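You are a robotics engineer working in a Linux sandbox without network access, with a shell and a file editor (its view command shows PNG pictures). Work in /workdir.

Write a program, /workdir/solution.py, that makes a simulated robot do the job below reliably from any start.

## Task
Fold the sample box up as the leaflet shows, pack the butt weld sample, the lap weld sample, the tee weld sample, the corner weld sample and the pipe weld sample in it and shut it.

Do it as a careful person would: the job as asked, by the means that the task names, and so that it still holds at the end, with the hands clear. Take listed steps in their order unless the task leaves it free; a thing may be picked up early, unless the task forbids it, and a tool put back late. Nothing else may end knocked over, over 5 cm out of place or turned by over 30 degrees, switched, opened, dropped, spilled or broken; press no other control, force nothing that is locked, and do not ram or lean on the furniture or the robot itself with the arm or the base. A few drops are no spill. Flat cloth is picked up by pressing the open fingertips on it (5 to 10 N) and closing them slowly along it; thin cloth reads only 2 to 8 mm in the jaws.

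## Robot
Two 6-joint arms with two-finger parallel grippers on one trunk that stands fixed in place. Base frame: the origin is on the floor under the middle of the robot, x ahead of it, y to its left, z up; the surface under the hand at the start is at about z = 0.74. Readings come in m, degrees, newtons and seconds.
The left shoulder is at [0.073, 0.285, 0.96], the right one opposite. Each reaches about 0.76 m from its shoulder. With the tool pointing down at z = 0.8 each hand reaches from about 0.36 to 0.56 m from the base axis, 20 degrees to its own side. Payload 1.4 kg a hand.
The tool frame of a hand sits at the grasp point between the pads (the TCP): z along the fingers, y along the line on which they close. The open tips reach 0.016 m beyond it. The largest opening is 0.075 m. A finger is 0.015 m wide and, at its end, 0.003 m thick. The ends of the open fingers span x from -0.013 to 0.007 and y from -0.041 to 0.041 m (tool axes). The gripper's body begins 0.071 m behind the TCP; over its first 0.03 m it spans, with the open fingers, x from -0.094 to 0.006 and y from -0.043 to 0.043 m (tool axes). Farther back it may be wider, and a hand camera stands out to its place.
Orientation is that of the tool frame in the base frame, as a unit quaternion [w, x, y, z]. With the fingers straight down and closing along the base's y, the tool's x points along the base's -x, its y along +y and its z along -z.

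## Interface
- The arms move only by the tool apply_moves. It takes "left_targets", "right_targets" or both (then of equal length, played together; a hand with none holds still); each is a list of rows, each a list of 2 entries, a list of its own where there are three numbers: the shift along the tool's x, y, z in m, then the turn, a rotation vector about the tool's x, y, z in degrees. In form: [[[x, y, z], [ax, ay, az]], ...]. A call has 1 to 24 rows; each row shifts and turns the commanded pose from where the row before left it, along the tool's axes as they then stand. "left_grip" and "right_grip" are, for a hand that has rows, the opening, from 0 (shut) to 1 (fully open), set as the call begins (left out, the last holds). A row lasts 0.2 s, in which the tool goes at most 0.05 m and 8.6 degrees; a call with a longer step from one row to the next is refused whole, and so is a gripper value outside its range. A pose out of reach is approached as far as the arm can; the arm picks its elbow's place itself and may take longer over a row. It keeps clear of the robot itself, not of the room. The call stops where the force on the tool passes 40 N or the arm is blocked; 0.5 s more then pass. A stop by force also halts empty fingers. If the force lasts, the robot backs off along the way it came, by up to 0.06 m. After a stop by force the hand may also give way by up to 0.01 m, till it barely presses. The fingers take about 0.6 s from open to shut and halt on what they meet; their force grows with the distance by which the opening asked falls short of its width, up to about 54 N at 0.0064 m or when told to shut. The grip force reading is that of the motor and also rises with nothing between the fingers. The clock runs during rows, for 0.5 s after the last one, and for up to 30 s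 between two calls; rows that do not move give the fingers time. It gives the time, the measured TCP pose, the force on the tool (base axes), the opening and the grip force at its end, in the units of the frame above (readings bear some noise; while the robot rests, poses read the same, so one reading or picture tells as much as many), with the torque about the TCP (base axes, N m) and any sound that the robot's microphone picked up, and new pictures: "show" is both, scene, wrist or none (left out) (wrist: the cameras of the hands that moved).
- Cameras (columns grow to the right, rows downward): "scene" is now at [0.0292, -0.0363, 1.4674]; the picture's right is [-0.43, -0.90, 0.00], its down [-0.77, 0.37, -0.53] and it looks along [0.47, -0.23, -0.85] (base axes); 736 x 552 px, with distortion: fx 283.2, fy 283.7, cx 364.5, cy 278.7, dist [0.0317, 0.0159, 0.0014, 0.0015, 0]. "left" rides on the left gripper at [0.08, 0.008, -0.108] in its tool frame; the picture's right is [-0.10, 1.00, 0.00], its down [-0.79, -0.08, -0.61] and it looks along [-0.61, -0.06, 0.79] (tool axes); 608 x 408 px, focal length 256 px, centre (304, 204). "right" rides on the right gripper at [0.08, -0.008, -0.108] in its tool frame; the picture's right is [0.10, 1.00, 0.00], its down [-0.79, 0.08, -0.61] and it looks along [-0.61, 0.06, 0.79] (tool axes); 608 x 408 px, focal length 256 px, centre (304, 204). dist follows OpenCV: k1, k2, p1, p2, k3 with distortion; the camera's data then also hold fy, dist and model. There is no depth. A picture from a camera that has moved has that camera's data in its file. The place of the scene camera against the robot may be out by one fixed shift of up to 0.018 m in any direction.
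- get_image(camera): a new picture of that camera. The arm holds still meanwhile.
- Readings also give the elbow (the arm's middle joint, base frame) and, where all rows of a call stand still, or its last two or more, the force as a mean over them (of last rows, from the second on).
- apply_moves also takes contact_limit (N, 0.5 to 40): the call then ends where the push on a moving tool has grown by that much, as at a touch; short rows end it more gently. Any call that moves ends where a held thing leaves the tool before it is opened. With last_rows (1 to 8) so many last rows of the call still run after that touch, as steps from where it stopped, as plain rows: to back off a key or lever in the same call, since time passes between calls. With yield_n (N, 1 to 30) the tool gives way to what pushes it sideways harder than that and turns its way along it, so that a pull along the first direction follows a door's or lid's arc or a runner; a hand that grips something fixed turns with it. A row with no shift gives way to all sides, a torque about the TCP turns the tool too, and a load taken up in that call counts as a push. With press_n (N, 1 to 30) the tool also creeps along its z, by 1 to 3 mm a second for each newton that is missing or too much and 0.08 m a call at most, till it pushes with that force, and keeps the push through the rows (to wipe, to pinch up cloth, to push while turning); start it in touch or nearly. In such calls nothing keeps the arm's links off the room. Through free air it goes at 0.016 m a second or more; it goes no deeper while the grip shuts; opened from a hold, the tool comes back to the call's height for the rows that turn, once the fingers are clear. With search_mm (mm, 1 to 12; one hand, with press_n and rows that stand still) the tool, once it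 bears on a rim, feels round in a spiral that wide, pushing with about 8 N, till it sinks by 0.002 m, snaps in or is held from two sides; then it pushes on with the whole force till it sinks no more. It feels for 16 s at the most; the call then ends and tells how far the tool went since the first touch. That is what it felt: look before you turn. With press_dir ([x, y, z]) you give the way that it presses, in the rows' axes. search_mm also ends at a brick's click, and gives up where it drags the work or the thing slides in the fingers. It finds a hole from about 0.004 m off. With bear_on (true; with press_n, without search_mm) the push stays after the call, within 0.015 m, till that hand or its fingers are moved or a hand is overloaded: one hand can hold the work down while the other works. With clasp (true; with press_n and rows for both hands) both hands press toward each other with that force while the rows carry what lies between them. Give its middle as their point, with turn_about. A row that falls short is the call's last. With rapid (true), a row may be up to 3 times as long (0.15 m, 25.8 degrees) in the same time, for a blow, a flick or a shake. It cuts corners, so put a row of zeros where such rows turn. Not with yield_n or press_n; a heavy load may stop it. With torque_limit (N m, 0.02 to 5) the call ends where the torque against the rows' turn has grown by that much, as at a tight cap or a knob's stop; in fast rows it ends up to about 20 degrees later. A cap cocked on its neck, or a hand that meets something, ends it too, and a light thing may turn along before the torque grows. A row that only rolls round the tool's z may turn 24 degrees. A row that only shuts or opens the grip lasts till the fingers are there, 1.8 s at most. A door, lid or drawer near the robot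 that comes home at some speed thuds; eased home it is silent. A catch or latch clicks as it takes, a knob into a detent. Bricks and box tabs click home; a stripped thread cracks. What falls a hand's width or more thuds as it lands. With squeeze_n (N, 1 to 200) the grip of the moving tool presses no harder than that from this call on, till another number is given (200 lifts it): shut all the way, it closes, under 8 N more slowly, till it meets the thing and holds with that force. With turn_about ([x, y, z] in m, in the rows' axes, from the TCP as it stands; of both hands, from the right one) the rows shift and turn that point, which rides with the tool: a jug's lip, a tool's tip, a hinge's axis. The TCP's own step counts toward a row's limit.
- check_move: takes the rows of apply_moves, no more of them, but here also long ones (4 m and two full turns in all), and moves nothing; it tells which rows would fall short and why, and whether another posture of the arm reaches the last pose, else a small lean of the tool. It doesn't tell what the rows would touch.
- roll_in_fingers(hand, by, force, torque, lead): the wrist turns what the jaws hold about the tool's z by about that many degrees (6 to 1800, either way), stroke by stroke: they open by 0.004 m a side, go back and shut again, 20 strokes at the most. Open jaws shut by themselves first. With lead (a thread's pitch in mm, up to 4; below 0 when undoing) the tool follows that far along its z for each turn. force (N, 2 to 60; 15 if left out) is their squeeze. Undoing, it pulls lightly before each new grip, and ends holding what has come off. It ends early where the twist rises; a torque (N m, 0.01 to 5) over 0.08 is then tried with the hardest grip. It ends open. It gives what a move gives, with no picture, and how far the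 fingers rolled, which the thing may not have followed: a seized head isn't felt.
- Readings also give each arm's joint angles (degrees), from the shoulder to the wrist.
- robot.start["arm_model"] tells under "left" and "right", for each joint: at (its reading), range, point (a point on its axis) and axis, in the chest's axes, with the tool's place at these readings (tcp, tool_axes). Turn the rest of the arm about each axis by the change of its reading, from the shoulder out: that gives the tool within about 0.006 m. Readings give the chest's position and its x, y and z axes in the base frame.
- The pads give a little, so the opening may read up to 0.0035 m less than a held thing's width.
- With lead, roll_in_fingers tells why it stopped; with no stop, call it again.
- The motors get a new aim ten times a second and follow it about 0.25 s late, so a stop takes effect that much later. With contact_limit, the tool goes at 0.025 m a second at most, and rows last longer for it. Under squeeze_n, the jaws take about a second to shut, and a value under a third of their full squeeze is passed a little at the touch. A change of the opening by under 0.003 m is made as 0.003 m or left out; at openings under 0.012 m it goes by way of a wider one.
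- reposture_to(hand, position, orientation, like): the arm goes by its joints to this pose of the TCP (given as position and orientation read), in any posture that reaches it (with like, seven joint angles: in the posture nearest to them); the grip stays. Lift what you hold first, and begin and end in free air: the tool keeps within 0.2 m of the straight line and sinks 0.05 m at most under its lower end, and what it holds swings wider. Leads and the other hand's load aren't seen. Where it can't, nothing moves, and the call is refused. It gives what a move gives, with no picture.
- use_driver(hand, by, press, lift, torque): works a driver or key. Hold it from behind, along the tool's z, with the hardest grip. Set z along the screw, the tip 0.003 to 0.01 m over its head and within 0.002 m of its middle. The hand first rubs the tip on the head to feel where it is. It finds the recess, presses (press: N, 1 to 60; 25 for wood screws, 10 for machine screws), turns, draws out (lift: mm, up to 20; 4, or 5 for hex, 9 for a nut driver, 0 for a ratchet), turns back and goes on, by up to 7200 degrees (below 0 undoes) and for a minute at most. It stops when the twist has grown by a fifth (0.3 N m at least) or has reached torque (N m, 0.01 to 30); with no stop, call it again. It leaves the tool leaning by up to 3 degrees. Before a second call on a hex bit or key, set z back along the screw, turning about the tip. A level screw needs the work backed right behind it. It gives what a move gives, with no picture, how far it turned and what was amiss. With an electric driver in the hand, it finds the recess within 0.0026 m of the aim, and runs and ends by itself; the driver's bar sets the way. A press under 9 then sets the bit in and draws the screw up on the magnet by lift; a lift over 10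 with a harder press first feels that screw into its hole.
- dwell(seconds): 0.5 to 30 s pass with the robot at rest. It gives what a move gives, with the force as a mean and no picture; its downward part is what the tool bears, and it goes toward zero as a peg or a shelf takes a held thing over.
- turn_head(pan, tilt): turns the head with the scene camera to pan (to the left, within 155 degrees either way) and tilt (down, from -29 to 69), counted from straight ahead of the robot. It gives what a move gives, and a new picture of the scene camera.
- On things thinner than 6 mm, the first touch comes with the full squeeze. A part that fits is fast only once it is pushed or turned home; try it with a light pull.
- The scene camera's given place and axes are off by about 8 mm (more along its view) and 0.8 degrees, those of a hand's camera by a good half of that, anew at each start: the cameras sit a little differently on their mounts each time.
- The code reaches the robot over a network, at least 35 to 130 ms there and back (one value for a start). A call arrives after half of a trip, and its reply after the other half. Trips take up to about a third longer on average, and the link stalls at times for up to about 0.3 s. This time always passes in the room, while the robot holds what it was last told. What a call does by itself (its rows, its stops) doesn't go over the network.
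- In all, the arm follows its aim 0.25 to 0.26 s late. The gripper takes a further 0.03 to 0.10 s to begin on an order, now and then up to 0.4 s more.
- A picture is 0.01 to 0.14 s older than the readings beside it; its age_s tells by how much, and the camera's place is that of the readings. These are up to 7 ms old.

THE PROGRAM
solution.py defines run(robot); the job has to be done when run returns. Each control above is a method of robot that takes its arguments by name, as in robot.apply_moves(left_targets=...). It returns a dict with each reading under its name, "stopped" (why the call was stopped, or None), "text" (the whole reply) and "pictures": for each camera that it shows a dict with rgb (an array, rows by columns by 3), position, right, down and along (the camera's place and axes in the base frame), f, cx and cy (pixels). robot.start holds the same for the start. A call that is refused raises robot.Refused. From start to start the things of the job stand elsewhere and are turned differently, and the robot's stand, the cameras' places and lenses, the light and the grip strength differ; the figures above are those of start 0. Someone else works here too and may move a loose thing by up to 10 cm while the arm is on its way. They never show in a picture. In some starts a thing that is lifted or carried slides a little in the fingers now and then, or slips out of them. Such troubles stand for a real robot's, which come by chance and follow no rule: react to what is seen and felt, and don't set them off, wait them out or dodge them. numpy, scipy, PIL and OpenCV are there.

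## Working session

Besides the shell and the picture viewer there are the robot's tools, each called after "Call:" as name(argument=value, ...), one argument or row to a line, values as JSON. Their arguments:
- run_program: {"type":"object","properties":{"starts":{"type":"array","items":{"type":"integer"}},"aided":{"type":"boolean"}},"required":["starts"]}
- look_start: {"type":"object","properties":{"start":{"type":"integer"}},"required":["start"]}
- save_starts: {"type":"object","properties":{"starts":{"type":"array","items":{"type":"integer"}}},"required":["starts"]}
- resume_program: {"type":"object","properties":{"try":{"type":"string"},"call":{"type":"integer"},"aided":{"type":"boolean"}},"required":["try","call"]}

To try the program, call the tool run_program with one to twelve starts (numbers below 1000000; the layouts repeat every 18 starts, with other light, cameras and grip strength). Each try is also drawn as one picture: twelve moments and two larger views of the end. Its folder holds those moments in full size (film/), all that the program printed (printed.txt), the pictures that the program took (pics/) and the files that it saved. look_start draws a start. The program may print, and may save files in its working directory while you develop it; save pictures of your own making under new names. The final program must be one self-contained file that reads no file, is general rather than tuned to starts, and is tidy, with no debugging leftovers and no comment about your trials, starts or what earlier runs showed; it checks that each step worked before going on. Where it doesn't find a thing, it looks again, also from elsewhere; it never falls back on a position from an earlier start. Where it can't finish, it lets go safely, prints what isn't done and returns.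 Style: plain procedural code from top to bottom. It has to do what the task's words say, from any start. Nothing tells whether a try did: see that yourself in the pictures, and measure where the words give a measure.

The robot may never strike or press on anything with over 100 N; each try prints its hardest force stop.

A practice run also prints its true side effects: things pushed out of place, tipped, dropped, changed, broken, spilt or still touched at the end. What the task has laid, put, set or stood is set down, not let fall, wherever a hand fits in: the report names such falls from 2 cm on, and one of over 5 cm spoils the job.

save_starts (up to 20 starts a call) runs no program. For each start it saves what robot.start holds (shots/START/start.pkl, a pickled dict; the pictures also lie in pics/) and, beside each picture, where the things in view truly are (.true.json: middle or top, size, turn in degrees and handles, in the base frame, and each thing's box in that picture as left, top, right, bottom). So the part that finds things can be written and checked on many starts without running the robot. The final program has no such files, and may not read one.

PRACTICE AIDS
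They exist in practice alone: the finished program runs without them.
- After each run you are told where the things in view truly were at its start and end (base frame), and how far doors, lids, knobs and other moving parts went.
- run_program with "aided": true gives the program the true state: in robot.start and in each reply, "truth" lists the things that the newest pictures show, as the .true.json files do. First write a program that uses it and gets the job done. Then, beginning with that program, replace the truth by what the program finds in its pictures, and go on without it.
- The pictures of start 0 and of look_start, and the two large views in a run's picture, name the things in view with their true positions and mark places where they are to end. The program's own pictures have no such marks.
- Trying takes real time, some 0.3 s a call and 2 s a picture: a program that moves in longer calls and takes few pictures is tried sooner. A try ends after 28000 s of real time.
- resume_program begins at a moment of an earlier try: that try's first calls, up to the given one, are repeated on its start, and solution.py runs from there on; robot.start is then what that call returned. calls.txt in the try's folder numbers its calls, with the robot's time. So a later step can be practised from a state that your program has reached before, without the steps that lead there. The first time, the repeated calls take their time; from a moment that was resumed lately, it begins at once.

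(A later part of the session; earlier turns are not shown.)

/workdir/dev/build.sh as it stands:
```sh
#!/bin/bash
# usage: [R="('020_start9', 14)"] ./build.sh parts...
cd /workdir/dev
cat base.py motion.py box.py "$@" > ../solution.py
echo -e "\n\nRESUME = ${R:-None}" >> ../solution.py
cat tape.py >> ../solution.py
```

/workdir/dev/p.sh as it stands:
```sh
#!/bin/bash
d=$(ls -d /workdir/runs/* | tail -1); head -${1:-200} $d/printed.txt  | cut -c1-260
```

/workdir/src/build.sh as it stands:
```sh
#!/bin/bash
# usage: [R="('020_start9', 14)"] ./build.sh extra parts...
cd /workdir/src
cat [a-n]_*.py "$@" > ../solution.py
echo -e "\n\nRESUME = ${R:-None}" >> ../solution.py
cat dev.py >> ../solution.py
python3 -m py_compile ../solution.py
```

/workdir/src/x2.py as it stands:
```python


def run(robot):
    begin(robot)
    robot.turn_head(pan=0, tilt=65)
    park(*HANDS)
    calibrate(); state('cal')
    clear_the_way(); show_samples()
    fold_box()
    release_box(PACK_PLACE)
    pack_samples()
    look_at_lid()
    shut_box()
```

```bash
cd /workdir/src; cat g_pick.py h_track.py j_pack.py k_shut.py
```

```text
def hand_balls(opening):
    """Balls (x, y, z, radius) in the tool's frame that stand for the fingers, and those for the rest of the right hand."""
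    slices = ((0.014, -0.009, 0.003), (0.002, -0.023, 0.006), (-0.014, -0.039, 0.01), (-0.034, -0.058, 0.016), (-0.056, -0.082, 0.026))
    fingers = [(x, side * (opening + thick) / 2, z, thick / 2) for z, front, thick in slices for x in np.linspace(front, 0.005 - thick / 2, 5) for side in (-1, 1)]
    body = [(x, y, -0.087, 0.016) for x in np.linspace(-0.08, -0.008, 4) for y in np.linspace(-0.033, 0.033, 4)]
    body += [(-0.044, 0, z, 0.04) for z in (-0.125, -0.165)] + [(0.08, -0.008, -0.108, 0.022), (0.04, -0.005, -0.108, 0.01)]
    return np.array(fingers), np.array(body)


def box_points(frame, angles):
    """Points all over the box's panels."""
    points = []
    for name in PANELS:
        corners = outline(name, angles)
        rim = np.concatenate([np.linspace(a, b, int(np.linalg.norm(b - a) / 0.012) + 2) for a, b in zip(corners, np.roll(corners, 1, 0))])
        points += [rim, rim[::2] * 0.66 + corners.mean(0) * 0.34, rim[::4] * 0.3 + corners.mean(0) * 0.7]
    return frame[0] + np.concatenate(points) @ frame[1].T


def obstacles(near, spare):
    """Balls that stand for the raised parts of the box near a place and for all loose samples but one."""
    points = box_points(S["frame"], S["angles"])
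    balls = [(*p, 0.003) for p in points if p[2] > TABLE + 0.012 and apart(p, near) < 0.25]
    balls += [(*(other["foot"] + [s * cd(other["yaw"]), s * sd(other["yaw"]), 0.008]), 0.021)
              for other in S["samples"] if other is not spare for s in (-0.011, 0.011)]
    return np.array(balls + [(0, 0, 0, 0)])


def clearance(pose, opening, balls):
    """How far the right hand stays from these balls, the table, the side wall and the robot's platform."""
    fingers, body = hand_balls(opening)
    hand = np.vstack([fingers, body])
    centres = pose[0] + hand[:, :3] @ pose[1].T
    (x, y, z), radii = centres.T, hand[:, 3]
    return min((cdist(centres, balls[:, :3]) - radii[:, None] - balls[:, 3]).min(), (z - radii)[len(fingers):].min() - TABLE,
               (y - radii).min() - S["table_edge"] + 0.035, (np.maximum(x - 0.16, z - 0.865) - radii).min())


def bearing(point):
    return np.degrees(np.arctan2(point[1] + 0.3, point[0] - 0.06))


def tip_on(foot, heading, tilt, short=0):
    """Where the fingers' lowest corner goes so that the pads lie about the middle of a sample."""
    return foot - (0.011 - 0.00024 * tilt + short) * np.array([cd(heading), sd(heading), 0])


def plan_grip(sample, liked=None, spare=None):
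    """The best way to take a sample: heading, tilt, how far short of its middle, the opening, and what speaks against it."""
    balls, plans = obstacles(sample["foot"], spare or sample), []
    for heading in sample["yaw"] + np.arange(0, 360, 10):
        askew = 0 if sample["kind"] == "pipe" else abs((heading - sample["yaw"] + 90) % 180 - 90)
        opening = 0.058 if askew < 15 else 0.073
        for tilt, short in ((4, 0), (12, 0), (20, 0), (28, 0), (35, 0), (41, 0), (45, 0), (45, 0.01), (47, 0.018), (47, 0.026)):
            pose = leaning(tip_on(sample["foot"], heading, tilt, short), heading, tilt)
            room = margin("right", *pose)
            if room > 1 and margin("right", pose[0] - 0.07 * pose[1][:, 2], pose[1]) > 1:
                cost = abs(tilt - 20) / 50 + min(askew / 20, 1 + (90 - askew) / 20) + 50 * short + max(0, 10 - room) / 15
                cost += 200 * max(0, 0.01 - clearance(pose, opening, balls)) + abs((heading - bearing(sample["foot"]) + 180) % 360 - 180) / 400
                plans.append((heading, tilt, short, opening, cost + (0 if liked is None else 0.3 * (1 - cd(heading - liked)))))
    return min(plans, key=lambda plan: plan[-1], default=(bearing(sample["foot"]), 47, 0.026, 0.073, 100))


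def travel(goal, height=0.9):
    """Aims that take the right hand up to height, across and over to goal."""
    (p, R, _), (q, Q) = S["aim"]["right"], goal[:2]
    p, q = np.r_[p[:2], max(p[2], height)], np.r_[q[:2], max(q[2], height)]
    halfway = chain("right", (joints_for("right", p, R) + joints_for("right", q, Q)) / 2)[1]
    return [(p, R), ((p + q) / 2, halfway), (q, Q), goal]


def look_at(sample, heading, tilt):
    """Hover over a sample and measure it anew. Tells whether it is still there."""
    tip = tip_on(sample["foot"], heading, tilt)
    for extra in range(0, 60, 5):
        pose = leaning(tip + 0.02 * UP, heading, min(tilt + extra, 50), 0.07 + max(0, tilt + extra - 50) / 300)
        if margin("right", *pose) > 3:
            break
    near = apart(pose[0], S["aim"]["right"][0]) < 0.12 and sample["foot"][1] < S["frame"][0][1] - 0.38
    r = go(right=pose if near else travel(pose), grips={"right": 1}, show="wrist", rest=3)
    prepare(r["pictures"]["right"])
    seen = fit_sample(hand_camera("right", r), sample["foot"], 0.028)
    if seen["quality"] > 0.4:
        sample.update(seen)
    return seen["quality"] > 0.4


def pick(sample):
    """Take a sample and lift it a little. Gives the hold's tilt, width and shortfall, or None where the sample is not there."""
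    heading, tilt, *_ = plan_grip(sample)
    for _ in range(4):
        before, liked = sample["foot"], heading
        if not look_at(sample, heading, tilt):
            return None
        heading, tilt, short, opening, _ = plan_grip(sample, liked)
        if apart(before, sample["foot"]) < 0.006 and cd(heading - liked) > cd(25):
            break
    tip = tip_on(sample["foot"], heading, tilt, short)
    go(right=leaning(tip + 0.012 * UP, heading, tilt, 0.03), grips={"right": opening / 0.075}, step=0.025, rest=1)
    go(right=[leaning(tip + 0.01 * UP, heading, tilt), leaning(tip - 0.002 * UP, heading, tilt)], step=0.005)
    p, R = true_pose("right")
    if (p + R @ TIP)[2] > tip[2] + 0.013:
        return None
    shut("right", leaning(tip - 0.001 * UP, heading, tilt), 45)
    go(right=leaning(tip + 0.025 * UP, heading, tilt), step=0.01)
    return dict(tilt=tilt, width=S["last"]["right_width"], short=short, heading=heading) if holding() else None


def holding():
    return S["last"]["right_width"] > 0.0015


def set_down(hold, foot, heading, tilt, height):
    """Carry what the right hand holds at this height to foot, set it down and let go."""
    tip = tip_on(np.asarray(foot), heading, tilt, hold["short"])
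    go(right=travel(leaning(tip + (height - tip[2]) * UP, heading, tilt), height), step=0.03, rest=0)
    go(right=leaning(tip + 0.012 * UP, heading, tilt), step=0.015, rest=1)
    if not holding():
        raise RuntimeError("the sample slipped out")
    go(right=leaning(tip - 0.002 * UP, heading, tilt), step=0.005)
    go(right=leaning(tip, heading, tilt), grips={"right": min(1, (S["last"]["right_width"] + 0.011) / 0.075)}, rest=3)
    go(right=[leaning(tip + 0.03 * UP, heading, tilt), leaning(tip + 0.085 * UP, heading, tilt)], step=0.02, rest=0)


def distance_to(mask):
    return CELL * cv2.distanceTransform((~mask).astype(np.uint8), cv2.DIST_L2, 5)


def room_from_blank(places):
    """For each cell of the table, how far it is from the flat blank at any of these places."""
    swept = np.zeros(CELLS, np.uint8)
    for origin, B in map(frame_of, places):
        for name in PANELS:
            cv2.fillPoly(swept, [np.int32(((origin + outline(name, {}) @ B.T)[:, :2] - CORNER)[:, ::-1] / CELL)], 1)
    return distance_to(swept > 0)


def cell_of(point):
    return tuple(np.round((np.asarray(point)[:2] - CORNER) / CELL).astype(int))


def free_spot(sample, room):
    """A level place near the right arm that is clear of the blank, the wall and the other samples."""
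    x, y = CORNER[:, None, None] + CELL * np.indices(CELLS)
    wood, plate = (distance_to(cv2.morphologyEx(S[key].astype(np.uint8), cv2.MORPH_CLOSE, np.ones((5, 5))) == 0) for key in ("wood", "plate"))
    crowd = np.min([np.hypot(x - other["foot"][0], y - other["foot"][1]) for other in S["samples"] if other is not sample] + [np.ones(CELLS)], axis=0)
    lacks = (0.034 - np.maximum(wood, plate), 0.056 - room, 0.072 - crowd, S["table_edge"] + 0.055 - y, 0.27 - x, np.hypot(x - 0.06, y + 0.3) - 0.52)
    cost = 30 * np.maximum(lacks, 0).sum(0) + 0.3 * np.hypot(x - sample["foot"][0], y - sample["foot"][1]) - np.minimum(crowd, 0.1)
    cell = np.unravel_index(cost.argmin(), CELLS)
    return np.array([x[cell], y[cell], TABLE + PLATE * (plate[cell] > wood[cell])])


def set_aside(sample, hold, room, height):
    """Put the held sample down on a free spot, lying so that it is easy to take again."""
    foot = free_spot(sample, room)
    heading, tilt, *_ = plan_grip(dict(sample, foot=foot, kind="pipe"), spare=sample)
    set_down(hold, foot, heading, max(tilt, min(hold["tilt"], 35) - 8), height)
    sample.update(foot=foot, yaw=sample["yaw"] + heading - hold["heading"])


SIDES = ("far side", "near side")
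GIVE = 0.007  # how far the arms bend, unseen by their motors, before the card slides
# Poses from which a hand's camera overlooks the box: the tip (m) in the box's frame, the fingers' way and the camera's side.
OUTLOOKS = {"left": [((0, 0.05, 0.15), (0, 0, -1), (0, 1, 0)), ((-0.03, 0.06, 0.16), (0, 0, -1), (-1, 0, 0)), ((0.02, 0.1, 0.14), (0, -0.3, -1), (-0.5, 1, 0))],
            "right": [((-0.085, -0.16, 0.17), (0.27, 0, -1), (-1, 0, 0)), ((0, -0.22, 0.2), (0, 0.1, -1), (0, -1, 0)), ((-0.06, -0.2, 0.17), (0.2, 0.2, -1), (-1, -1, 0))]}
CLOSE_LOOKS = {"front wall": ((0, 0.09, 0.12), -UP, (-1, 0, 0))}
for name, m in (("far", 1), ("near", -1)):
    CLOSE_LOOKS[name + " side"] = (0.1 * m, 0, 0.12), -UP, (0, 1, 0)
    for end, n in (("front", 1), ("back", -1)):
        CLOSE_LOOKS[f"{name} {end} ear"] = (0.056 * m, 0.075 * n, 0.1), -UP, (-1, 0, 0)


def see_box(hand, *choices):
    """Measure the box's place in this hand's newest picture, and from each list of choices the angles that suit. Tells whether that worked."""
    prepare(S["last"]["pictures"][hand])
    cam, angles, free = hand_camera(hand, S["last"]), S["angles"], [name for options in choices for name in options[0]]
    steady = [name for name in PANELS if not any(name in carried_by(loose) for loose in free)]
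    frame = slide_to_fit(cam, S["frame"], angles, 0.021, 6, steady)
    for options in choices:
        angles = swing_to_fit(cam, frame, angles, options)
    names = free + [name for name in SIDES if name not in free and angles.get(name, 0) > 25]
    frame, angles, spread, _ = refine(cam, frame, angles, [0.005, 0.005, 0.002, 0.7, 0.7, 2], names, (0.003, 0.002, 0.0012))
    strength, mean = agreement(cam, frame, angles)
    if strength < 60 or mean < 0.3 or max(spread[:2]) > 0.002 or any(agreement(cam, frame, angles, carried_by(next(iter(options[0]))))[0] < 3 for options in choices):
        return False
    S["frame"], S["angles"] = frame_of(place_of(frame)), angles
    return True


def raised(hand, height=0.88):
    p, R, _ = S["aim"][hand]
    return np.r_[p[:2], max(p[2], height)], R


def overlook(hand, *choices):
    """Look at the box from one outlook after the other, till it is measured."""
    for outlook in [CLOSE_LOOKS[name] for options in choices for name in options[0] if name in CLOSE_LOOKS] + OUTLOOKS[hand]:
        go(**{hand: [raised(hand), at(*outlook)]}, show="wrist", rest=3)
        if see_box(hand, *choices):
            return
    raise RuntimeError("the box is not where it was")


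def look(hand, *choices):
    """Measure the box in the hand's newest picture, else from elsewhere."""
    if not (hand in S["last"].get("pictures", {}) and see_box(hand, *choices)):
        overlook(hand, *choices)


def park(*hands):
    go(**{hand: [raised(hand), PARK[hand]] for hand in hands}, rest=0)


def let_go():
    """Open both hands where they stand, draw them back and park them."""
    for hand in HANDS:
        for stage in range(3):
            try:
                p, R = true_pose(hand)
                S["aim"][hand] = p, R, NO_FORCE
                if stage == 0:
                    go(**{hand: (p, R)}, grips={hand: np.clip(S["last"][hand + "_width"] / 0.075 + 0.15, 0.3, 1)}, rest=3)
                elif stage == 1 and p[2] < 0.9:
                    go(**{hand: (p - 0.05 * R[:, 2] + 0.02 * UP, R)}, step=0.015, rest=0)
                elif stage == 2:
                    park(hand)
                    anchor(hand)
            except (RuntimeError, S["robot"].Refused):
                pass


def find_box(hand, *choices):
    """Seek the box all over the table with the scene camera, then measure it from near."""
    park(*HANDS)
    frame = box_in_scene(scene_camera(), 0.2)
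    if frame is not None:
        S["frame"] = frame_of(place_of(frame))
    overlook(hand, *choices)


def see_to(what, act, done, hand, *choices, tries=4):
    """Act till the step is done. After a mishap, let go and find the box again."""
    lost = False
    for _ in range(tries):
        try:
            if lost:
                find_box(hand, *choices)
            lost = False
            if not done():
                act()
            if done():
                return
        except (RuntimeError, S["robot"].Refused) as mishap:
            print(f"{what}: {mishap}")
            lost = True
            let_go()
    raise RuntimeError(f"could not {what}")


def off_place(place, shift, turn):
    now = place_of(S["frame"])
    return apart(now, place) > shift or abs(now[2] - place[2]) > turn


def drag_fingers(height, press=0, pull=np.zeros((2, 3))):
    """Aims for the shut left hand on the base and the shut right hand on the lid."""
    origin, B = S["frame"]
    aims = {}
    for hand, spot, R, force in zip(HANDS, ((0, 0.02), (0.02, -0.2)), (DOWN, axes([0, 0.25, -1], [0, -1, 0])), pull - press * UP):
        aims[hand] = origin + B @ [*spot, height] - R @ TIP, R, np.r_[force, np.cross(R @ TIP, force)]
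    return aims


def drag(place):
    """Press both shut hands on the card and slide it to this place."""
    start = place_of(S["frame"])
    for height in (0.15, 0.015):
        go(**{hand: [raised(hand), aim] if height > 0.1 else aim for hand, aim in drag_fingers(height).items()}, grips=dict.fromkeys(HANDS, 0), squeeze_n=20, rest=0)
    go(**drag_fingers(CARD - 0.002), step=0.004, rest=0)
    go(**drag_fingers(CARD, 5))
    began = np.array([true_pose(hand)[0] - aim[0] for hand, aim in drag_fingers(CARD).items()])
    tracks = {hand: [] for hand in HANDS}
    way = max(apart(start, place), 0.002 * abs(start[2] - place[2]))
    for share in np.linspace(0, 1 + GIVE / way, int(way / 0.008) + 3)[1:]:
        S["frame"] = frame_of(start + share * (place - start))
        for hand, aim in drag_fingers(CARD, 5).items():
            tracks[hand].append(aim)
    play(tracks)
    pull = np.zeros((2, 3))
    for _ in range(4):
        lag = (began - [true_pose(hand)[0] - aim[0] for hand, aim in drag_fingers(CARD).items()]) * [1, 1, 0]
        if abs(lag).max() < 0.002:
            break
        pull = np.clip(pull + 110 * lag, -4, 4)
        go(**drag_fingers(CARD, 5, pull))
    go(**{hand: (true_pose(hand)[0] + 0.002 * UP, S["aim"][hand][1]) for hand in HANDS}, rest=1)
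    go(**drag_fingers(0.13), rest=0)
    park("right")
    overlook("left")


def bring_to(place, shift=0.018, turn=7):
    """Drag the box to this place where it stands too far from it."""
    for _ in range(3):
        if off_place(place, shift, turn):
            drag(np.array(place))
    if off_place(place, shift + 0.006, turn + 2):
        raise RuntimeError("the box would not slide")


def blank_room():
    """How far each cell is from all places that the flat blank takes or passes."""
    start = place_of(S["frame"])
    return room_from_blank([start + share * (FLAT_PLACE - start) for share in np.linspace(0, 1, 7)] + [NEAR_PLACE, WORK_PLACE, (0.335, 0.125, 0), (0.362, 0.135, 0)])


def find_samples():
    """Note the loose samples, looking in more directions where some are missing."""
    found, count = [], len(SAMPLES) - len(S["packed"])
    for heading in (0, -22, 25, 55):
        for sample in sweep_for_samples(heading) if len(found) < count and (heading >= 0 or S["table_edge"] < -0.52) else []:
            if is_loose(sample) and all(apart(sample["foot"], other["foot"]) > 0.035 for other in found):
                found.append(sample)
    S["samples"] = sorted(found, key=lambda sample: -sample["quality"])[:count]


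def is_loose(sample):
    """Whether this may be a sample that is yet to be packed, and not a part of the other things on the table."""
    u, v, _ = S["frame"][1].T @ (sample["foot"] - S["frame"][0])
    packed = angle("front wall") > 60 and abs(u) < 0.095 and abs(v) < 0.08
    return not packed and (sample["foot"][1] < S["sample_side"] or S["bare"][cell_of(sample["foot"])] > 0.015)


def clear_the_way():
    """Set aside every sample that lies on the blank or where it is to go."""
    map_ground(scene_camera())
    S["bare"], S["sample_side"] = distance_to(~S["wood"]), S["frame"][0][1] - 0.17
    find_samples()
    room = blank_room()
    for _ in range(12):
        in_way = [sample for sample in S["samples"] if room[cell_of(sample["foot"])] < 0.04]
        if not in_way:
            return park("right")
        sample = min(in_way, key=lambda sample: sample["foot"][1])
        try:
            hold = pick(sample)
            if hold:
                set_aside(sample, hold, room, 0.79)
                continue
        except (RuntimeError, S["robot"].Refused) as mishap:
            print(f"set a sample aside: {mishap}")
        put_back()
        find_samples()
    raise RuntimeError("could not clear the blank")


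def put_back():
    """Lower whatever the right hand still holds till it rests, then let go."""
    if holding() and S["last"]["right_finger_force"] > 10:
        p, R = true_pose("right")
        try:
            go(right=(np.r_[p[:2], TABLE + 0.014], R), step=0.01, contact_limit=12)
        except (RuntimeError, S["robot"].Refused):
            pass
    let_go()


def free_slot(half):
    """The place (u, v) in the box that has the most room for a sample of these half sizes, the corners first."""
    def crowding(slot):
        return sum(max(0, (half + other + [0.01, 0.004] - abs(slot - place)).min()) for place, other in S["packed"])
    edge = 0.066 - half[0]
    return min(np.array([(edge, 0.024), (-edge, 0.024), (edge, -0.033), (-edge, -0.033), (0, -0.004), (0, 0.024), (0, -0.033)]), key=crowding)


def over_box():
    return at([0, -0.05, 0.135], [0.12, sd(22), -cd(22)], [0, -1, 0])


def put_in_box(sample, hold):
    """Carry the held sample over the lid and set it down in the box."""
    go(right=travel(over_box(), 0.885), step=0.03, show="wrist", rest=3)
    look("right", BACK_WALL)
    half = np.array([0.025, 0.018] if hold["width"] > 0.042 else [0.018 if hold["width"] < 0.02 else hold["width"] / 2, 0.025])
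    slot = free_slot(half)
    foot, heading = S["frame"][0] + S["frame"][1] @ [*slot, CARD], place_of(S["frame"])[2] + 90
    tilts = np.arange(np.clip(hold["tilt"] - 12, 18, 28), 34, 2)
    tilt = next((t for t in tilts if margin("right", *leaning(tip_on(foot, heading, t) + 0.07 * UP, heading, t)) > 4), tilts[-1])
    set_down(hold, foot, heading, tilt, TABLE + 0.075)
    S["packed"].append((slot, half))
    S["samples"] = [other for other in S["samples"] if other is not sample]
    go(right=over_box(), rest=0)


def pack_samples():
    """Put the samples into the box, the handiest first. One that can only be had by its end is first brought nearer."""
    for _ in range(16):
        try:
            if not S["samples"]:
                find_samples()
            if not S["samples"]:
                break
            sample = min(S["samples"], key=lambda sample: plan_grip(sample)[-1])
            hold = pick(sample)
            if not hold:
                raise RuntimeError("it was not where it had been seen")
            if hold["short"]:
                set_aside(sample, hold, room_from_blank([place_of(S["frame"])]), 0.79)
            else:
                put_in_box(sample, hold)
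        except (RuntimeError, S["robot"].Refused) as mishap:
            print(f"pack a sample: {mishap}")
            put_back()
            S["samples"] = []
    park("right")


TUCK = [0.25, -sd(60), -cd(60)], [-1, 0, 0]
# The lid's way up and over: the back wall's and the lid's bend, the finger's place on the lid (mm), the hand's pitch and its push (N).
LIFT = ((14, 0, 120, 20, 0), (30, 0, 110, 22, 0.5), (50, 3, 90, 30, 1), (70, 10, 70, 40, 1), (88, 25, 62, 45, 1.5))
LOWER = ((90, 40, 60, 48, 2), (90, 52, 60, 50, 2), (90, 63, 60, 55, 2))
LID_STATES = [{"back wall": wall, "lid": lid} for wall in range(10, 86, 5) for lid in range(0, wall + 1, 10)]
LID_STATES += [{"back wall": 88, "lid": lid, "flap": min(lid + 5, 86)} for lid in range(50, 96, 3)]


def on_lid(wall, lid, reach, pitch, push=0, gap=0.003):
    """The shut right fingertips on the lid's outer face, reach (mm) from its crease."""
    R, t = folded("lid", {"back wall": wall, "lid": lid})
    return at(R @ [0, -0.1271 - reach / 1000, -gap] + t, [0, cd(pitch), -sd(pitch)], [-1, 0, 0], push * R[:, 2])


def on_front(v, z, push=0, press=0):
    """The shut left fingertips at (v, z) in mm by the front wall."""
    return at([0, v / 1000, z / 1000], *TUCK, [0, -push, -press])


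def lid_bend():
    return angle("back wall") + angle("lid")


def shut_lid():
    """Hold the front wall down and swing the lid over; then push the flap in behind the wall and press the lid home."""
    holds = lid_bend() < 135
    p, R, _ = on_lid(11, 0, 165, 20) if holds else on_lid(*LOWER[0])
    go(right=[raised("right"), (p + [0, -0.03, 0.08], R), (p + [0, -0.02, 0.02], R), (p, R)],
       left=[raised("left"), on_front(70 if holds else 130, 110)], grips=dict.fromkeys(HANDS, 0), squeeze_n=30, rest=0)
    if holds:
        go(left=on_front(68, 70), step=0.02, rest=0)
        go(left=on_front(68, 54), step=0.004, rest=0)
        go(left=on_front(68, 57, 0, 8))
        go(right=[on_lid(*stage) for stage in LIFT], step=0.012, rest=0)
    go(right=[on_lid(*stage) for stage in LOWER], step=0.006)
    if holds:
        go(left=[on_front(70, 62), on_front(120, 70)], rest=0)
    go(right=on_lid(90, 70, 60, 55, 2), left=[on_front(120, 85), on_front(95, 83)], show="both"); state("ready", ["left", "right"])
    for stage in ((78, 77, 2), (67, 70, 3), (56, 67, 4)):
        go(left=on_front(*stage), step=0.004, show="both"); state("flap", ["left", "right"])
    go(left=on_front(57, 60, 4, 1), right=on_lid(90, 79, 60, 55, 6), step=0.003, show="both"); state("in", ["left", "right"])
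    go(left=on_front(110, 75), step=0.01, show="both"); state("off", ["left", "right"])
    go(right=on_lid(90, 90, 60, 55, 10), step=0.004, show="both"); state("shut", ["left", "right"])
    S["robot"].dwell(seconds=SET_TIME)
    go(right=on_lid(90, 90, 60, 55, 0, 0.06), step=0.01, rest=0)
    park(*HANDS)
    S["robot"].dwell(seconds=SET_TIME)
    overlook("right", LID_STATES)


def shut_box():
    see_to("shut the lid", shut_lid, lambda: lid_bend() >= 173, "right", LID_STATES)
    park(*HANDS)
```

```bash
cd /workdir/src; cat i_fold.py dev.py
```

```text
# Where the box is to stand (x, y, yaw) so that the arms reach well.
FLAT_PLACE, NEAR_PLACE, WORK_PLACE = (0.32, 0.14, 0), (0.367, 0.145, 0), (0.335, 0.135, 0)
TIP_PLACE, ROLL_PLACE = (0.335, 0.15, 0), (0.355, 0.135, 0)
FAR_WING_PLACE, NEAR_WING_PLACE, PACK_PLACE = (0.358, 0.14, -8), (0.362, 0.14, 4), (0.34, 0.125, 0)
EARS = ("far back ear", "near back ear", "far front ear", "near front ear")
BACK_WALL = span("back wall", 0, 45)
SET_TIME = 4


def angle(name):
    return S["angles"].get(name, 0)


def on_panel(name, angles, point, heading, camera, back=0, moment=0):
    """An aim that has the panel between the jaws: the tip at a point of the flat blank (mm), the fingers along heading."""
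    R, t = folded(name, angles)
    Z = np.array([cd(heading), sd(heading), 0])
    tip = np.r_[np.array(point) / 1000, CARD / 2] - back * Z
    p, tool, wrench = at(R @ tip + t, R @ Z, R @ np.cross(UP, Z) * camera)
    return p, tool, wrench + np.r_[0, 0, 0, S["frame"][1] @ R @ np.cross(crease(name)[1], UP) * moment]


def pinch(hand, aim, squeeze):
    if not 0.0004 < shut(hand, aim, squeeze) < 0.012:
        raise RuntimeError("the fingers missed the card")


def side_lean(name, tilt):
    return 0 if name == "far side" else 0.75 * max(0, tilt - 20)


def straddle(name, inside, tilt, width, press=0, z=CARD, outer=0):
    """The inner fingertip on the base, inside (m) from the crease; the outer finger beyond the side's edge."""
    hinge, out = crease(name)
    Z, X, lean = out * sd(tilt) - UP * cd(tilt), np.array([0, 1.0, 0]), side_lean(name, tilt)
    Z, X = Z * cd(lean) - X * sd(lean), X * cd(lean) + Z * sd(lean)
    side = -np.sign(axes(Z, X)[:, 1] @ out)
    p, R, wrench = at(hinge * [1, 1, 0] - out * inside + UP * z, Z, X, [0, 0, -press], np.array([-0.002, side * (width / 2 + 0.001), 0.016]))
    return p, R, wrench + np.r_[-outer * UP, np.cross(R @ [-0.002, -side * width / 2, 0.016], -outer * UP)]


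def side_grip(name, hand, bend, lean=0, back=0, moment=0):
    m, h = (1 if name == "far side" else -1), (1 if hand == "left" else -1)
    return on_panel(name, {name: bend}, (104 * m, 0), 90 + 90 * m + lean * m * h, -m * h, back, moment)


def lever_side(name):
    """Clamp the side's edge against a fingertip that bears on the base, and rock the hand to bend the side up.
    Tells whether the side came up so far that the hand now holds it by its faces."""
    def stance_of(bend):
        return min(0.025, 0.069 - 0.0535 * cd(bend)), 0.0535 * sd(bend)

    def width(tilt):
        return inside * cd(tilt) + np.sqrt(max(0.0535 ** 2 - (rise + inside * sd(tilt)) ** 2, 0)) - 0.001

    go(left=[raised("left", 0.86), straddle(name, 0.015, -2, 0.075, z=0.085)], grips={"left": 1}, show="wrist", rest=3)
    look("left", span(name, 0, 70))
    (inside, rise), top, first = stance_of(angle(name)), 43, 17 if name == "far side" else 9
    go(left=[straddle(name, inside, -2, 0.075, z=0.07), straddle(name, inside, -2, 0.075, z=0.01)], step=0.02)
    go(left=straddle(name, inside, -2, 0.075, z=-0.003), step=0.004)
    go(left=straddle(name, inside, -2, 0.075, first, z=0, outer=2.5), step=0.02)
    play({"left": between(S["aim"]["left"], straddle(name, inside, -2, width(0), first, outer=1.5), 3)}, grips={"left": 0}, squeeze_n=11, rest=3)
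    play({"left": [straddle(name, inside, tilt, width(tilt), min(17, first + tilt)) for tilt in np.r_[1, 5.5:top + 1:7.5]]}, rest=0)
    if angle(name) > 15 and S["last"]["left_width"] < 0.035:
        pinch("left", side_grip(name, "left", 125, side_lean(name, 35)), 40)
        return True
    shift = np.clip(NEAR_PLACE[0] - S["frame"][0][0], 0, 0.015) if name == "near side" else 0
    p, R, wrench = straddle(name, inside, top, 0.075, 3)
    go(left=(p + [shift, 0, 0], R, wrench), grips={"left": 1}, rest=1)
    go(left=[(p + [shift, 0, 0.03] + S["frame"][1] @ crease(name)[1] * 0.01, R), straddle(name, 0.015, 0, 0.075, z=0.12)], show="wrist")
    look("left", span(name, 0, 80))
    return False


def pinch_side(name, hand, lean):
    go(**{hand: [raised(hand), side_grip(name, hand, 88, lean, 0.08)]}, grips={hand: 0.8}, show="wrist", rest=3)
    see_box(hand, span(name, angle(name) - 15, angle(name) + 15))
    p, R, _ = side_grip(name, hand, 88, lean)
    go(**{hand: (p + S["frame"][1] @ crease(name)[1] * 0.025 * cd(angle(name)), R)}, step=0.02)
    pinch(hand, (p, R), 40)


def overfold_side(name, hand, lean, start):
    """Bend the held side far past upright and give the crease time to set."""
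    go(**{hand: [side_grip(name, hand, a, lean, moment=max(a - 90, 0) / 130) for a in np.linspace(start, 146 - lean / 16, 5)[1:]]})
    S["robot"].dwell(seconds=SET_TIME)
    go(**{hand: [side_grip(name, hand, a, lean) for a in np.linspace(145, 88, 4)[1:]]})


def leave_side(name, hand, place, lean=0):
    """Carry the box by the held side to this place, let go and look."""
    S["frame"] = frame_of(place)
    go(**{hand: side_grip(name, hand, 86, lean)}, step=0.015)
    go(**{hand: side_grip(name, hand, 86, lean)}, grips={hand: 0.45}, rest=2)
    go(**{hand: side_grip(name, hand, 86, lean, 0.085)}, show="wrist")
    S["angles"][name] = 80
    look(hand, span(name, 35, 100))


def fold_far_side():
    name = "far side"
    if angle(name) > 45:
        bring_to(WORK_PLACE, 0.04, 10)
        pinch_side(name, "left", 0)
        overfold_side(name, "left", 0, 90)
    else:
        bring_to(FLAT_PLACE, 0.022 if angle(name) > 5 else 0.014, 9 if angle(name) > 5 else 5)
        if not lever_side(name):
            return
        overfold_side(name, "left", 0, 120)
    leave_side(name, "left", NEAR_PLACE)


def fold_near_side():
    name = "near side"
    if angle(name) <= 45:
        bring_to(NEAR_PLACE, 0.015, 7)
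        if lever_side(name):
            leave_side(name, "left", WORK_PLACE)
        return
    bring_to((0.337, 0.125, 0))
    park("left")
    pinch_side(name, "right", 33)
    overfold_side(name, "right", 33, 90)
    leave_side(name, "right", WORK_PLACE, 33)


def ear_grip(name, bend, back=0, side=87):
    m, n = (1 if "far" in name else -1), (1 if "front" in name else -1)
    return on_panel(name, {PANELS[name][0]: side, name: bend}, (121 * m, 114 * n), 90 + 90 * m, -n, back, max(bend - 90, 0) / 300)


def on_blank(height, press=0):
    return at([0, -0.25, 0.005 + height], [0, sd(30), -cd(30)], [0, -1, 0], -press * UP)


def fold_ear(name):
    """Bend an ear in, while the right hand holds the blank down by its lid."""
    if S["aim"]["right"][0][2] > TABLE + 0.04:
        bring_to(WORK_PLACE)
        go(right=[raised("right"), on_blank(0.12), on_blank(0.012)], grips={"right": 1}, rest=1)
        go(right=on_blank(-0.002), step=0.004, rest=1)
        go(right=on_blank(0, 14))
        overlook("left")
    first = max(angle(name), 15)
    p, R = ear_grip(name, angle(name), 0, angle(PANELS[name][0]))[0], ear_grip(name, first)[1]
    go(left=(p + 0.055 * UP, R), grips={"left": 0.7}, rest=0)
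    go(left=(p, R), step=0.02)
    pinch("left", ear_grip(name, first), 30)
    go(left=[ear_grip(name, a) for a in np.linspace(first, 145, 12)[1:]], turn=8.3)
    S["robot"].dwell(seconds=SET_TIME)
    go(left=[ear_grip(name, a) for a in np.linspace(145, 88, 5)[1:]], turn=8.3, rest=1)
    go(left=ear_grip(name, 88), grips={"left": 0.3}, rest=3)
    go(left=ear_grip(name, 88, 0.06), show="wrist")
    S["angles"][name] = 84
    look("left", span(name, -10, 100))


def tipped(pose, name, bend, press=0):
    """The aim carried along as the box is tipped about the crease of this wall."""
    origin, B = S["frame"]
    hinge, out = crease(name)
    turn, pivot = rot(B @ np.cross(UP, out), bend), origin + B @ hinge
    return pivot + turn @ (pose[0] - pivot), turn @ pose[1], np.r_[-press * UP, 0, 0, 0]


def tip_box(grip, wall, top):
    """Tip the held box onto this wall, so that the table bends its crease."""
    go(left=[tipped(grip, wall, a, 2) for a in np.linspace(0, top, 9)[1:]])
    S["robot"].dwell(seconds=SET_TIME)
    go(left=[tipped(grip, wall, a) for a in np.linspace(top, 0, 9)[1:]])


def raise_front_wall():
    def grip(bend, back=0):
        return on_panel("far side", {"far side": bend}, (110, 30), 158, -1, back)

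    bring_to(WORK_PLACE)
    go(left=[raised("left", 0.85), grip(angle("far side"), 0.07)], grips={"left": 0.5}, rest=0)
    go(left=grip(angle("far side")), step=0.02)
    pinch("left", grip(88), 60)
    S["frame"] = frame_of(TIP_PLACE)
    go(left=grip(88), step=0.015, rest=0)
    tip_box(grip(88), "front wall", 76)
    S["frame"] = frame_of(ROLL_PLACE)
    go(left=grip(88), step=0.015)
    go(left=grip(88), grips={"left": 0.4}, rest=3)
    go(left=grip(88, 0.07), rest=0)
    overlook("left", span("front wall", 0, 70))


def astride(tip, tilt, width, force=(0, 0, 0)):
    """The left hand with its jaws along v: the leading fingertip at (v, z) in mm, the fingers pointing back by tilt."""
    return at(np.r_[0, tip] / 1000, [0, -sd(tilt), -cd(tilt)], [-1, 0, 0], force, np.array([-0.002, -width / 2, 0.016]))


def on_inner_wall(front, fold, reach, tilt, push):
    """The leading fingertip on the inner wall's outer face, reach (mm) from the base along the card."""
    top = min(0.6 * fold, 90)
    R, t = folded("inner wall", {"front wall": front, "wall top": top, "inner wall": fold - top})
    tip = R @ [0, 0.074 + reach / 1000, -0.001] + t
    return astride(1000 * tip[1:], tilt, 0.05, push * R[:, 2] if np.isscalar(push) else push)


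def near_grip(bend, back=0, press=0):
    p, R, _ = on_panel("near side", {"near side": bend}, (-110, -8), 30, -1, back)
    return p, R, np.r_[-press * UP, 0, 0, 0]


# The inner wall's way over the ears: its bend, the finger's place on it (mm), the hand's tilt and its push (N).
ROLL = ((25, 96, 35, (0, -2, -1)), (50, 95, 20, (0, -2, -2.5)), (75, 93, 5, (0, -1, -4)), (100, 91, 0, (0, 0, -4)),
        (120, 91, 0, (0, 1, -4)), (140, 91, 0, (0, 2, -4)), (160, 93, 0, (0, 3, -3)))
FRONT_STATES = [{"front wall": front, "wall top": 0.55 * fold, "inner wall": 0.45 * fold} for front in range(10, 76, 4) for fold in (0, 35, 70, 105)]
FRONT_STATES += [{"front wall": 88, "wall top": top, "inner wall": inner} for top, inner in ((79, 100), (70, 108), (70, 90))]


def roll_front_wall():
    """Hold the near side; push the front wall up, roll the inner wall over the ears and press its tabs home."""
    bring_to(ROLL_PLACE, 0.015)
    p, R = near_grip(angle("near side"))[0], near_grip(88)[1]
    go(right=[raised("right"), (p - 0.07 * R[:, 2], R)], left=[raised("left"), astride((190, 120), 45, 0.05)], grips={"right": 0.5, "left": 0.67}, rest=0)
    go(right=(p, R), step=0.02)
    pinch("right", near_grip(91, 0, 1), 60)
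    go(right=near_grip(91, 0, 6))
    first = angle("front wall") - 7
    go(left=[astride((190, 55), 45, 0.05), on_inner_wall(first, 0, 96, 45, 0)], rest=0)
    go(left=[on_inner_wall(a, 0, 96, 45, 1) for a in np.linspace(first + 8, 86, 6)], step=0.015)
    for fold, reach, tilt, push in ROLL:
        go(left=on_inner_wall(88, fold, reach, tilt, push), step=0.006, turn=4)
    go(left=astride((50, 11), -8, 0.05, (0, 3, 0)), step=0.005, turn=3)
    go(left=astride((62, 11), -8, 0.016), grips={"left": 0}, squeeze_n=60, step=0.01, rest=7)
    go(left=astride((66, 13), 0, 0.009), step=0.005, turn=3)
    for height, opening in ((13, 0.125), (6, 0.125), (8, 0.17), (8, 0.3)):
        go(left=astride((66, height), 0, 0.009), grips={"left": opening}, step=0.002, rest=4)
    go(left=astride((70, 100), 0, 0), right=near_grip(91, 0, 1))
    go(right=near_grip(90), grips={"right": 0.4}, rest=2)
    go(right=near_grip(90, 0.08), rest=0)
    park("right")
    look_at_front()


def look_at_front():
    go(left=astride((70, 105), 0, 0), grips={"left": 0.5}, show="wrist")
    look("left", FRONT_STATES)


def seat_tabs():
    """Grip the double wall lightly and slide down it, so that the tabs go into their slots."""
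    go(left=astride((55, 100), 0, 0.03), grips={"left": 0.4}, rest=0)
    go(left=astride((55, 28), 0, 0.03), step=0.02)
    go(left=astride((70, 28), 0, 0), grips={"left": 0}, squeeze_n=18, rest=6)
    for height in (22, 12):
        if S["clicks"] < 2:
            go(left=astride((70, height), 0, 0, -21 * UP), step=0.003)
    go(left=true_pose("left"))
    go(left=S["aim"]["left"], grips={"left": 0.3})
    look_at_front()


def is_rolled():
    return angle("wall top") + angle("inner wall") > 145


def lock_front_wall():
    if not is_rolled():
        S["clicks"] = 0
        roll_front_wall()
    if is_rolled() and S["clicks"] < 2:
        seat_tabs()


def holder(bend=89, back=0, press=0):
    p, R, _ = on_panel("near side", {"near side": bend}, (-112, 15), -32, 1, back)
    return p, R, np.r_[-press * UP, 0, 0, 0]


def take_hold():
    """Grip the near side with the left hand, unless it does so already."""
    if not 0.0004 < S["last"]["left_width"] < 0.008:
        bring_to(WORK_PLACE, 0.045, 14)
        go(left=[raised("left"), holder(back=0.07)], grips={"left": 0.5}, rest=0)
        go(left=holder(), step=0.02)
        pinch("left", holder(), 60)


def carry(place):
    take_hold()
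    S["frame"] = frame_of(place)
    go(left=holder(), step=0.015, rest=1)
    go(left=holder(press=6))


def look_at_lid(*choices):
    overlook("right", BACK_WALL, *choices)


def raise_back_wall():
    carry((0.335, 0.145, 0))
    tip_box(holder(), "back wall", 66)
    carry(FAR_WING_PLACE)
    S["angles"]["back wall"] = 25
    look_at_lid()


def wing_grip(name, bend, back=0):
    m = 1 if name == "far wing" else -1
    return on_panel(name, {**S["angles"], name: bend}, (116 * m, -222), 95 + 5 * m, m, back, bend / 900)


def fold_wing(name):
    place, first = (FAR_WING_PLACE, 10) if name == "far wing" else (NEAR_WING_PLACE, 38)
    if off_place(place, 0.008, 4) or S["last"]["left_width"] > 0.008:
        carry(place)
        look_at_lid()
    first = max(first, angle(name))
    p, R = wing_grip(name, angle(name))[0], wing_grip(name, first)[1]
    go(right=[(p - 0.07 * R[:, 2] + 0.04 * UP, R), (p - 0.06 * R[:, 2], R)], grips={"right": 0.7}, rest=0)
    go(right=(p, R), step=0.02)
    pinch("right", wing_grip(name, first), 40)
    go(right=[wing_grip(name, a) for a in np.linspace(first, 152, 12)[1:]], turn=8.3)
    S["robot"].dwell(seconds=SET_TIME)
    go(right=[wing_grip(name, a) for a in np.linspace(152, 90, 5)[1:]], turn=8.3, rest=1)
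    go(right=wing_grip(name, 90), grips={"right": 0.3}, rest=3)
    go(right=wing_grip(name, 90, 0.08), show="wrist")
    S["angles"][name] = 86
    look("right", BACK_WALL, span(name, 0, 100))


def flap_grip(bend, back=0):
    return on_panel("flap", {**S["angles"], "lid": angle("lid") - bend / 8, "flap": bend}, (0, -282), 62, 1, back, bend / 900)


def fold_flap():
    if off_place(NEAR_WING_PLACE, 0.008, 4) or S["last"]["left_width"] > 0.008:
        carry(NEAR_WING_PLACE)
        look_at_lid()
    first, top = angle("flap"), 108 + angle("flap") / 4
    p, R, _ = flap_grip(first, 0.07)
    go(right=[(p + 0.05 * UP, R), (p, R)], grips={"right": 0.7}, rest=0)
    go(right=flap_grip(first), step=0.02)
    pinch("right", flap_grip(first), 40)
    go(right=[flap_grip(a) for a in np.linspace(first, top, 10)[1:]], turn=8.3)
    S["robot"].dwell(seconds=SET_TIME)
    go(right=[flap_grip(a) for a in np.linspace(top, 0.6 * top, 4)[1:]], turn=8.3, rest=1)
    go(right=flap_grip(0.6 * top), grips={"right": 0.4}, rest=2)
    go(right=flap_grip(0.6 * top, 0.07), rest=0)
    S["angles"]["flap"] = 60
    look_at_lid(span("flap", -10, 90))


def release_box(place):
    carry(place)
    go(left=holder(), rest=1)
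    go(left=holder(), grips={"left": 0.35}, rest=2)
    go(left=holder(back=0.08), rest=0)
    park("left")
    look_at_lid()


def fold_box():
    for name, act in zip(SIDES, (fold_far_side, fold_near_side)):
        see_to(f"fold the {name}", act, lambda: angle(name) >= 76, "left", span(name, 0, 100), tries=10)
    for name in EARS:
        see_to(f"fold the {name}", lambda: fold_ear(name), lambda: angle(name) >= 74, "left", span(name, -10, 100))
    go(right=raised("right", 0.8), rest=0)
    park("right")
    see_to("raise the front wall", raise_front_wall, lambda: angle("front wall") >= 28, "left", span("front wall", 0, 70))
    see_to("lock the front wall", lock_front_wall, lambda: S["clicks"] >= 2 and is_rolled(), "left", FRONT_STATES, tries=6)
    see_to("raise the back wall", raise_back_wall, lambda: angle("back wall") >= 17, "right", BACK_WALL)
    for name in ("far wing", "near wing"):
        see_to(f"fold the {name}", lambda: fold_wing(name), lambda: angle(name) >= 74, "right", BACK_WALL, span(name, 0, 100))
    see_to("fold the flap", fold_flap, lambda: angle("flap") >= 48, "right", BACK_WALL, span("flap", -10, 90))


import pickle, os, sys, io, traceback


class Tape:
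    def __init__(self, robot, resume):
        self.robot, self.Refused, self.n, self.old = robot, robot.Refused, 0, []
        self.start = robot.start
        if resume:
            self.out, sys.stdout = sys.stdout, io.StringIO()
            self.start, old = pickle.load(open(f"/workdir/runs/{resume[0]}/tape.pkl", "rb"))
            self.old = old[:resume[1]]
        self.calls = []

    def __getattr__(self, name):
        def call(**k):
            self.n += 1
            if self.n <= len(self.old):
                was, r = self.old[self.n - 1]
                assert was == name, (self.n, was, name)
                if self.n == len(self.old):
                    sys.stdout = self.out
                    print("=========== resumed at", self.n)
            else:
                try:
                    r = getattr(self.robot, name)(**k)
                except self.Refused as e:
                    r = str(e)
            self.calls.append((name, r))
            if isinstance(r, str):
                print("!! refused", r[:150])
                raise self.Refused(r)
            if r.get("stopped") or "out of reach" in r["text"]:
                print("!!", self.n, r["stopped"], [l[:160] for l in r["text"].split("\n") if "out of reach" in l])
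            if r.get("heard"):
                print("heard", self.n, r["heard"])
            if r.get("truth"):
                TRUTH.update({short(t["name"]): dict(t, call=self.n) for t in r["truth"]})
            r = dict(r)
            if r.get("pictures"):
                r["pictures"] = {k: dict(c) for k, c in r["pictures"].items()}
            return r
        return call


TRUTH = {}


def short(name):
    return name.replace("sample box ", "").replace("left", "far").replace("right", "near").replace("lid flap", "flap").replace("lid wing", "wing").replace(" weld sample", "")


def true_place():
    t = TRUTH["sample box"]
    yaw = t["yaw"] % 360 - 180
    if "lid" in TRUTH and TRUTH["lid"]["call"] == t["call"] and abs(TRUTH.get("back wall", {}).get("now", 9)) < 3:
        d = np.array(TRUTH["lid"]["centre"]) - t["centre"]
        yaw += ((np.degrees(np.arctan2(d[1], d[0])) + 90 - yaw + 180) % 360 - 180) * 0.7
    return np.array([t["centre"][0], t["centre"][1], yaw])


def abbr(n):
    return n.replace('far ', 'F').replace('near ', 'N').replace(' wall', 'W').replace('front ear', 'fe').replace('back ear', 'be').replace('wall ', '')


def state(tag, hands=()):
    r = S["last"]
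    out = f"[{tag}] #{S['robot'].n} t={r['time_s']:.0f}"
    if "frame" in S:
        p = place_of(S["frame"])
        out += f" box=({1000 * p[0]:.0f},{1000 * p[1]:.0f},{p[2]:.1f})"
        if "sample box" in TRUTH:
            d = p - true_place()
            out += f" err=({1000 * d[0]:.0f},{1000 * d[1]:.0f},{d[2]:.1f})" + (f" TILT{TRUTH['sample box']['tilt']}" if TRUTH['sample box']['tilt'] > 1 else "")
    for n in PANELS:
        a, t = S["angles"].get(n, 0), TRUTH.get(n, {}).get("now")
        if abs(a) > 2 or (t and abs(t) > 2):
            out += f" {abbr(n)}={a:.0f}" + (f"/{t:.0f}" if t is not None and abs(t - a) > 2.5 else "")
    for h in hands:
        o, B = S["frame"]
        p, R = true_pose(h)
        cp, cR, _ = S["aim"][h]
        out += f"\n      {h[0]} tip={np.round(B.T @ (p + R @ TIP - o) * 1000, 1)} aim={np.round(B.T @ (cp + cR @ TIP - o) * 1000)} rot={np.round(B.T @ np.degrees(Rot.from_matrix(R @ cR.T).as_rotvec()), 1)} F={np.round(B.T @ r[h + '_wrist_force'], 1)} w={r[h + '_width']} m={margin(h, cp, cR):.0f}"
    print(out)


def sample_text(s):
    out = f"{s['kind']}({1000 * s['foot'][0]:.0f},{1000 * s['foot'][1]:.0f},{1000 * s['foot'][2] - 740:.0f},y{s['yaw'] % 180:.0f},q{s['quality']:.2f})"
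    known = [(apart(TRUTH[n]["centre"], s["foot"]), n) for n in SAMPLES if n in TRUTH]
    if known:
        d, n = min(known)
        out += f"~{n[:3] if n != s['kind'] else ''}{1000 * d:.0f}"
    return out


def show_samples():
    print("  samples", f"edge {S['table_edge']:.3f}", *map(sample_text, S["samples"]))


def spy(name, after):
    inner = globals().get(name)
    if inner is None:
        return

    def outer(*a, **k):
        r = inner(*a, **k)
        after(r, *a, **k)
        return r
    globals()[name] = outer


def spy_agreement(r, cam, frame, angles, only=None):
    if only is None:
        S["q"] = r


spy("agreement", spy_agreement)
spy("see_box", lambda r, hand, *free: state(f"{hand[0]} {'ok' if r else 'BAD'} {S['q'][0]:.0f}/{S['q'][1]:.2f}"))
spy("pick", lambda r, sample: print(f"  pick #{S['robot'].n}", sample_text(sample), r and {k: round(float(v), 4) for k, v in r.items()}))
spy("set_down", lambda r, hold, foot, heading, tilt, height: print(f"  down #{S['robot'].n}", np.round(foot, 3), round(heading), round(tilt)))
spy("drag", lambda r, place: print("  dragged to", place))
spy("find_samples", lambda r: show_samples())
job = run


def run(robot):
    tape = Tape(robot, RESUME)
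    try:
        job(tape)
    except Exception:
        traceback.print_exc(file=sys.stdout)
    finally:
        if tape.n <= len(tape.old) and tape.old:
            print(sys.stdout.getvalue()[-1500:], file=tape.out)
        pickle.dump((tape.start, tape.calls), open("tape.pkl", "wb"))
        pickle.dump({k: v for k, v in S.items() if k in ("errors", "scene_fix")}, open("cal.pkl", "wb"))
```

```bash
cd /workdir/src; ./build.sh x2.py; cat p.sh; ls ../runs | tail -5
```

```text
#!/bin/bash
# last run's output for all its starts
n=$(ls /workdir/runs | tail -1 | cut -d_ -f1)
for d in /workdir/runs/${n}_*; do echo "== $(basename $d)"; grep -E "${2:-.}" $d/printed.txt | tail -${1:-200} | cut -c1-240; done
052_start9
053_start16
053_start9
054_start16
054_start9
```

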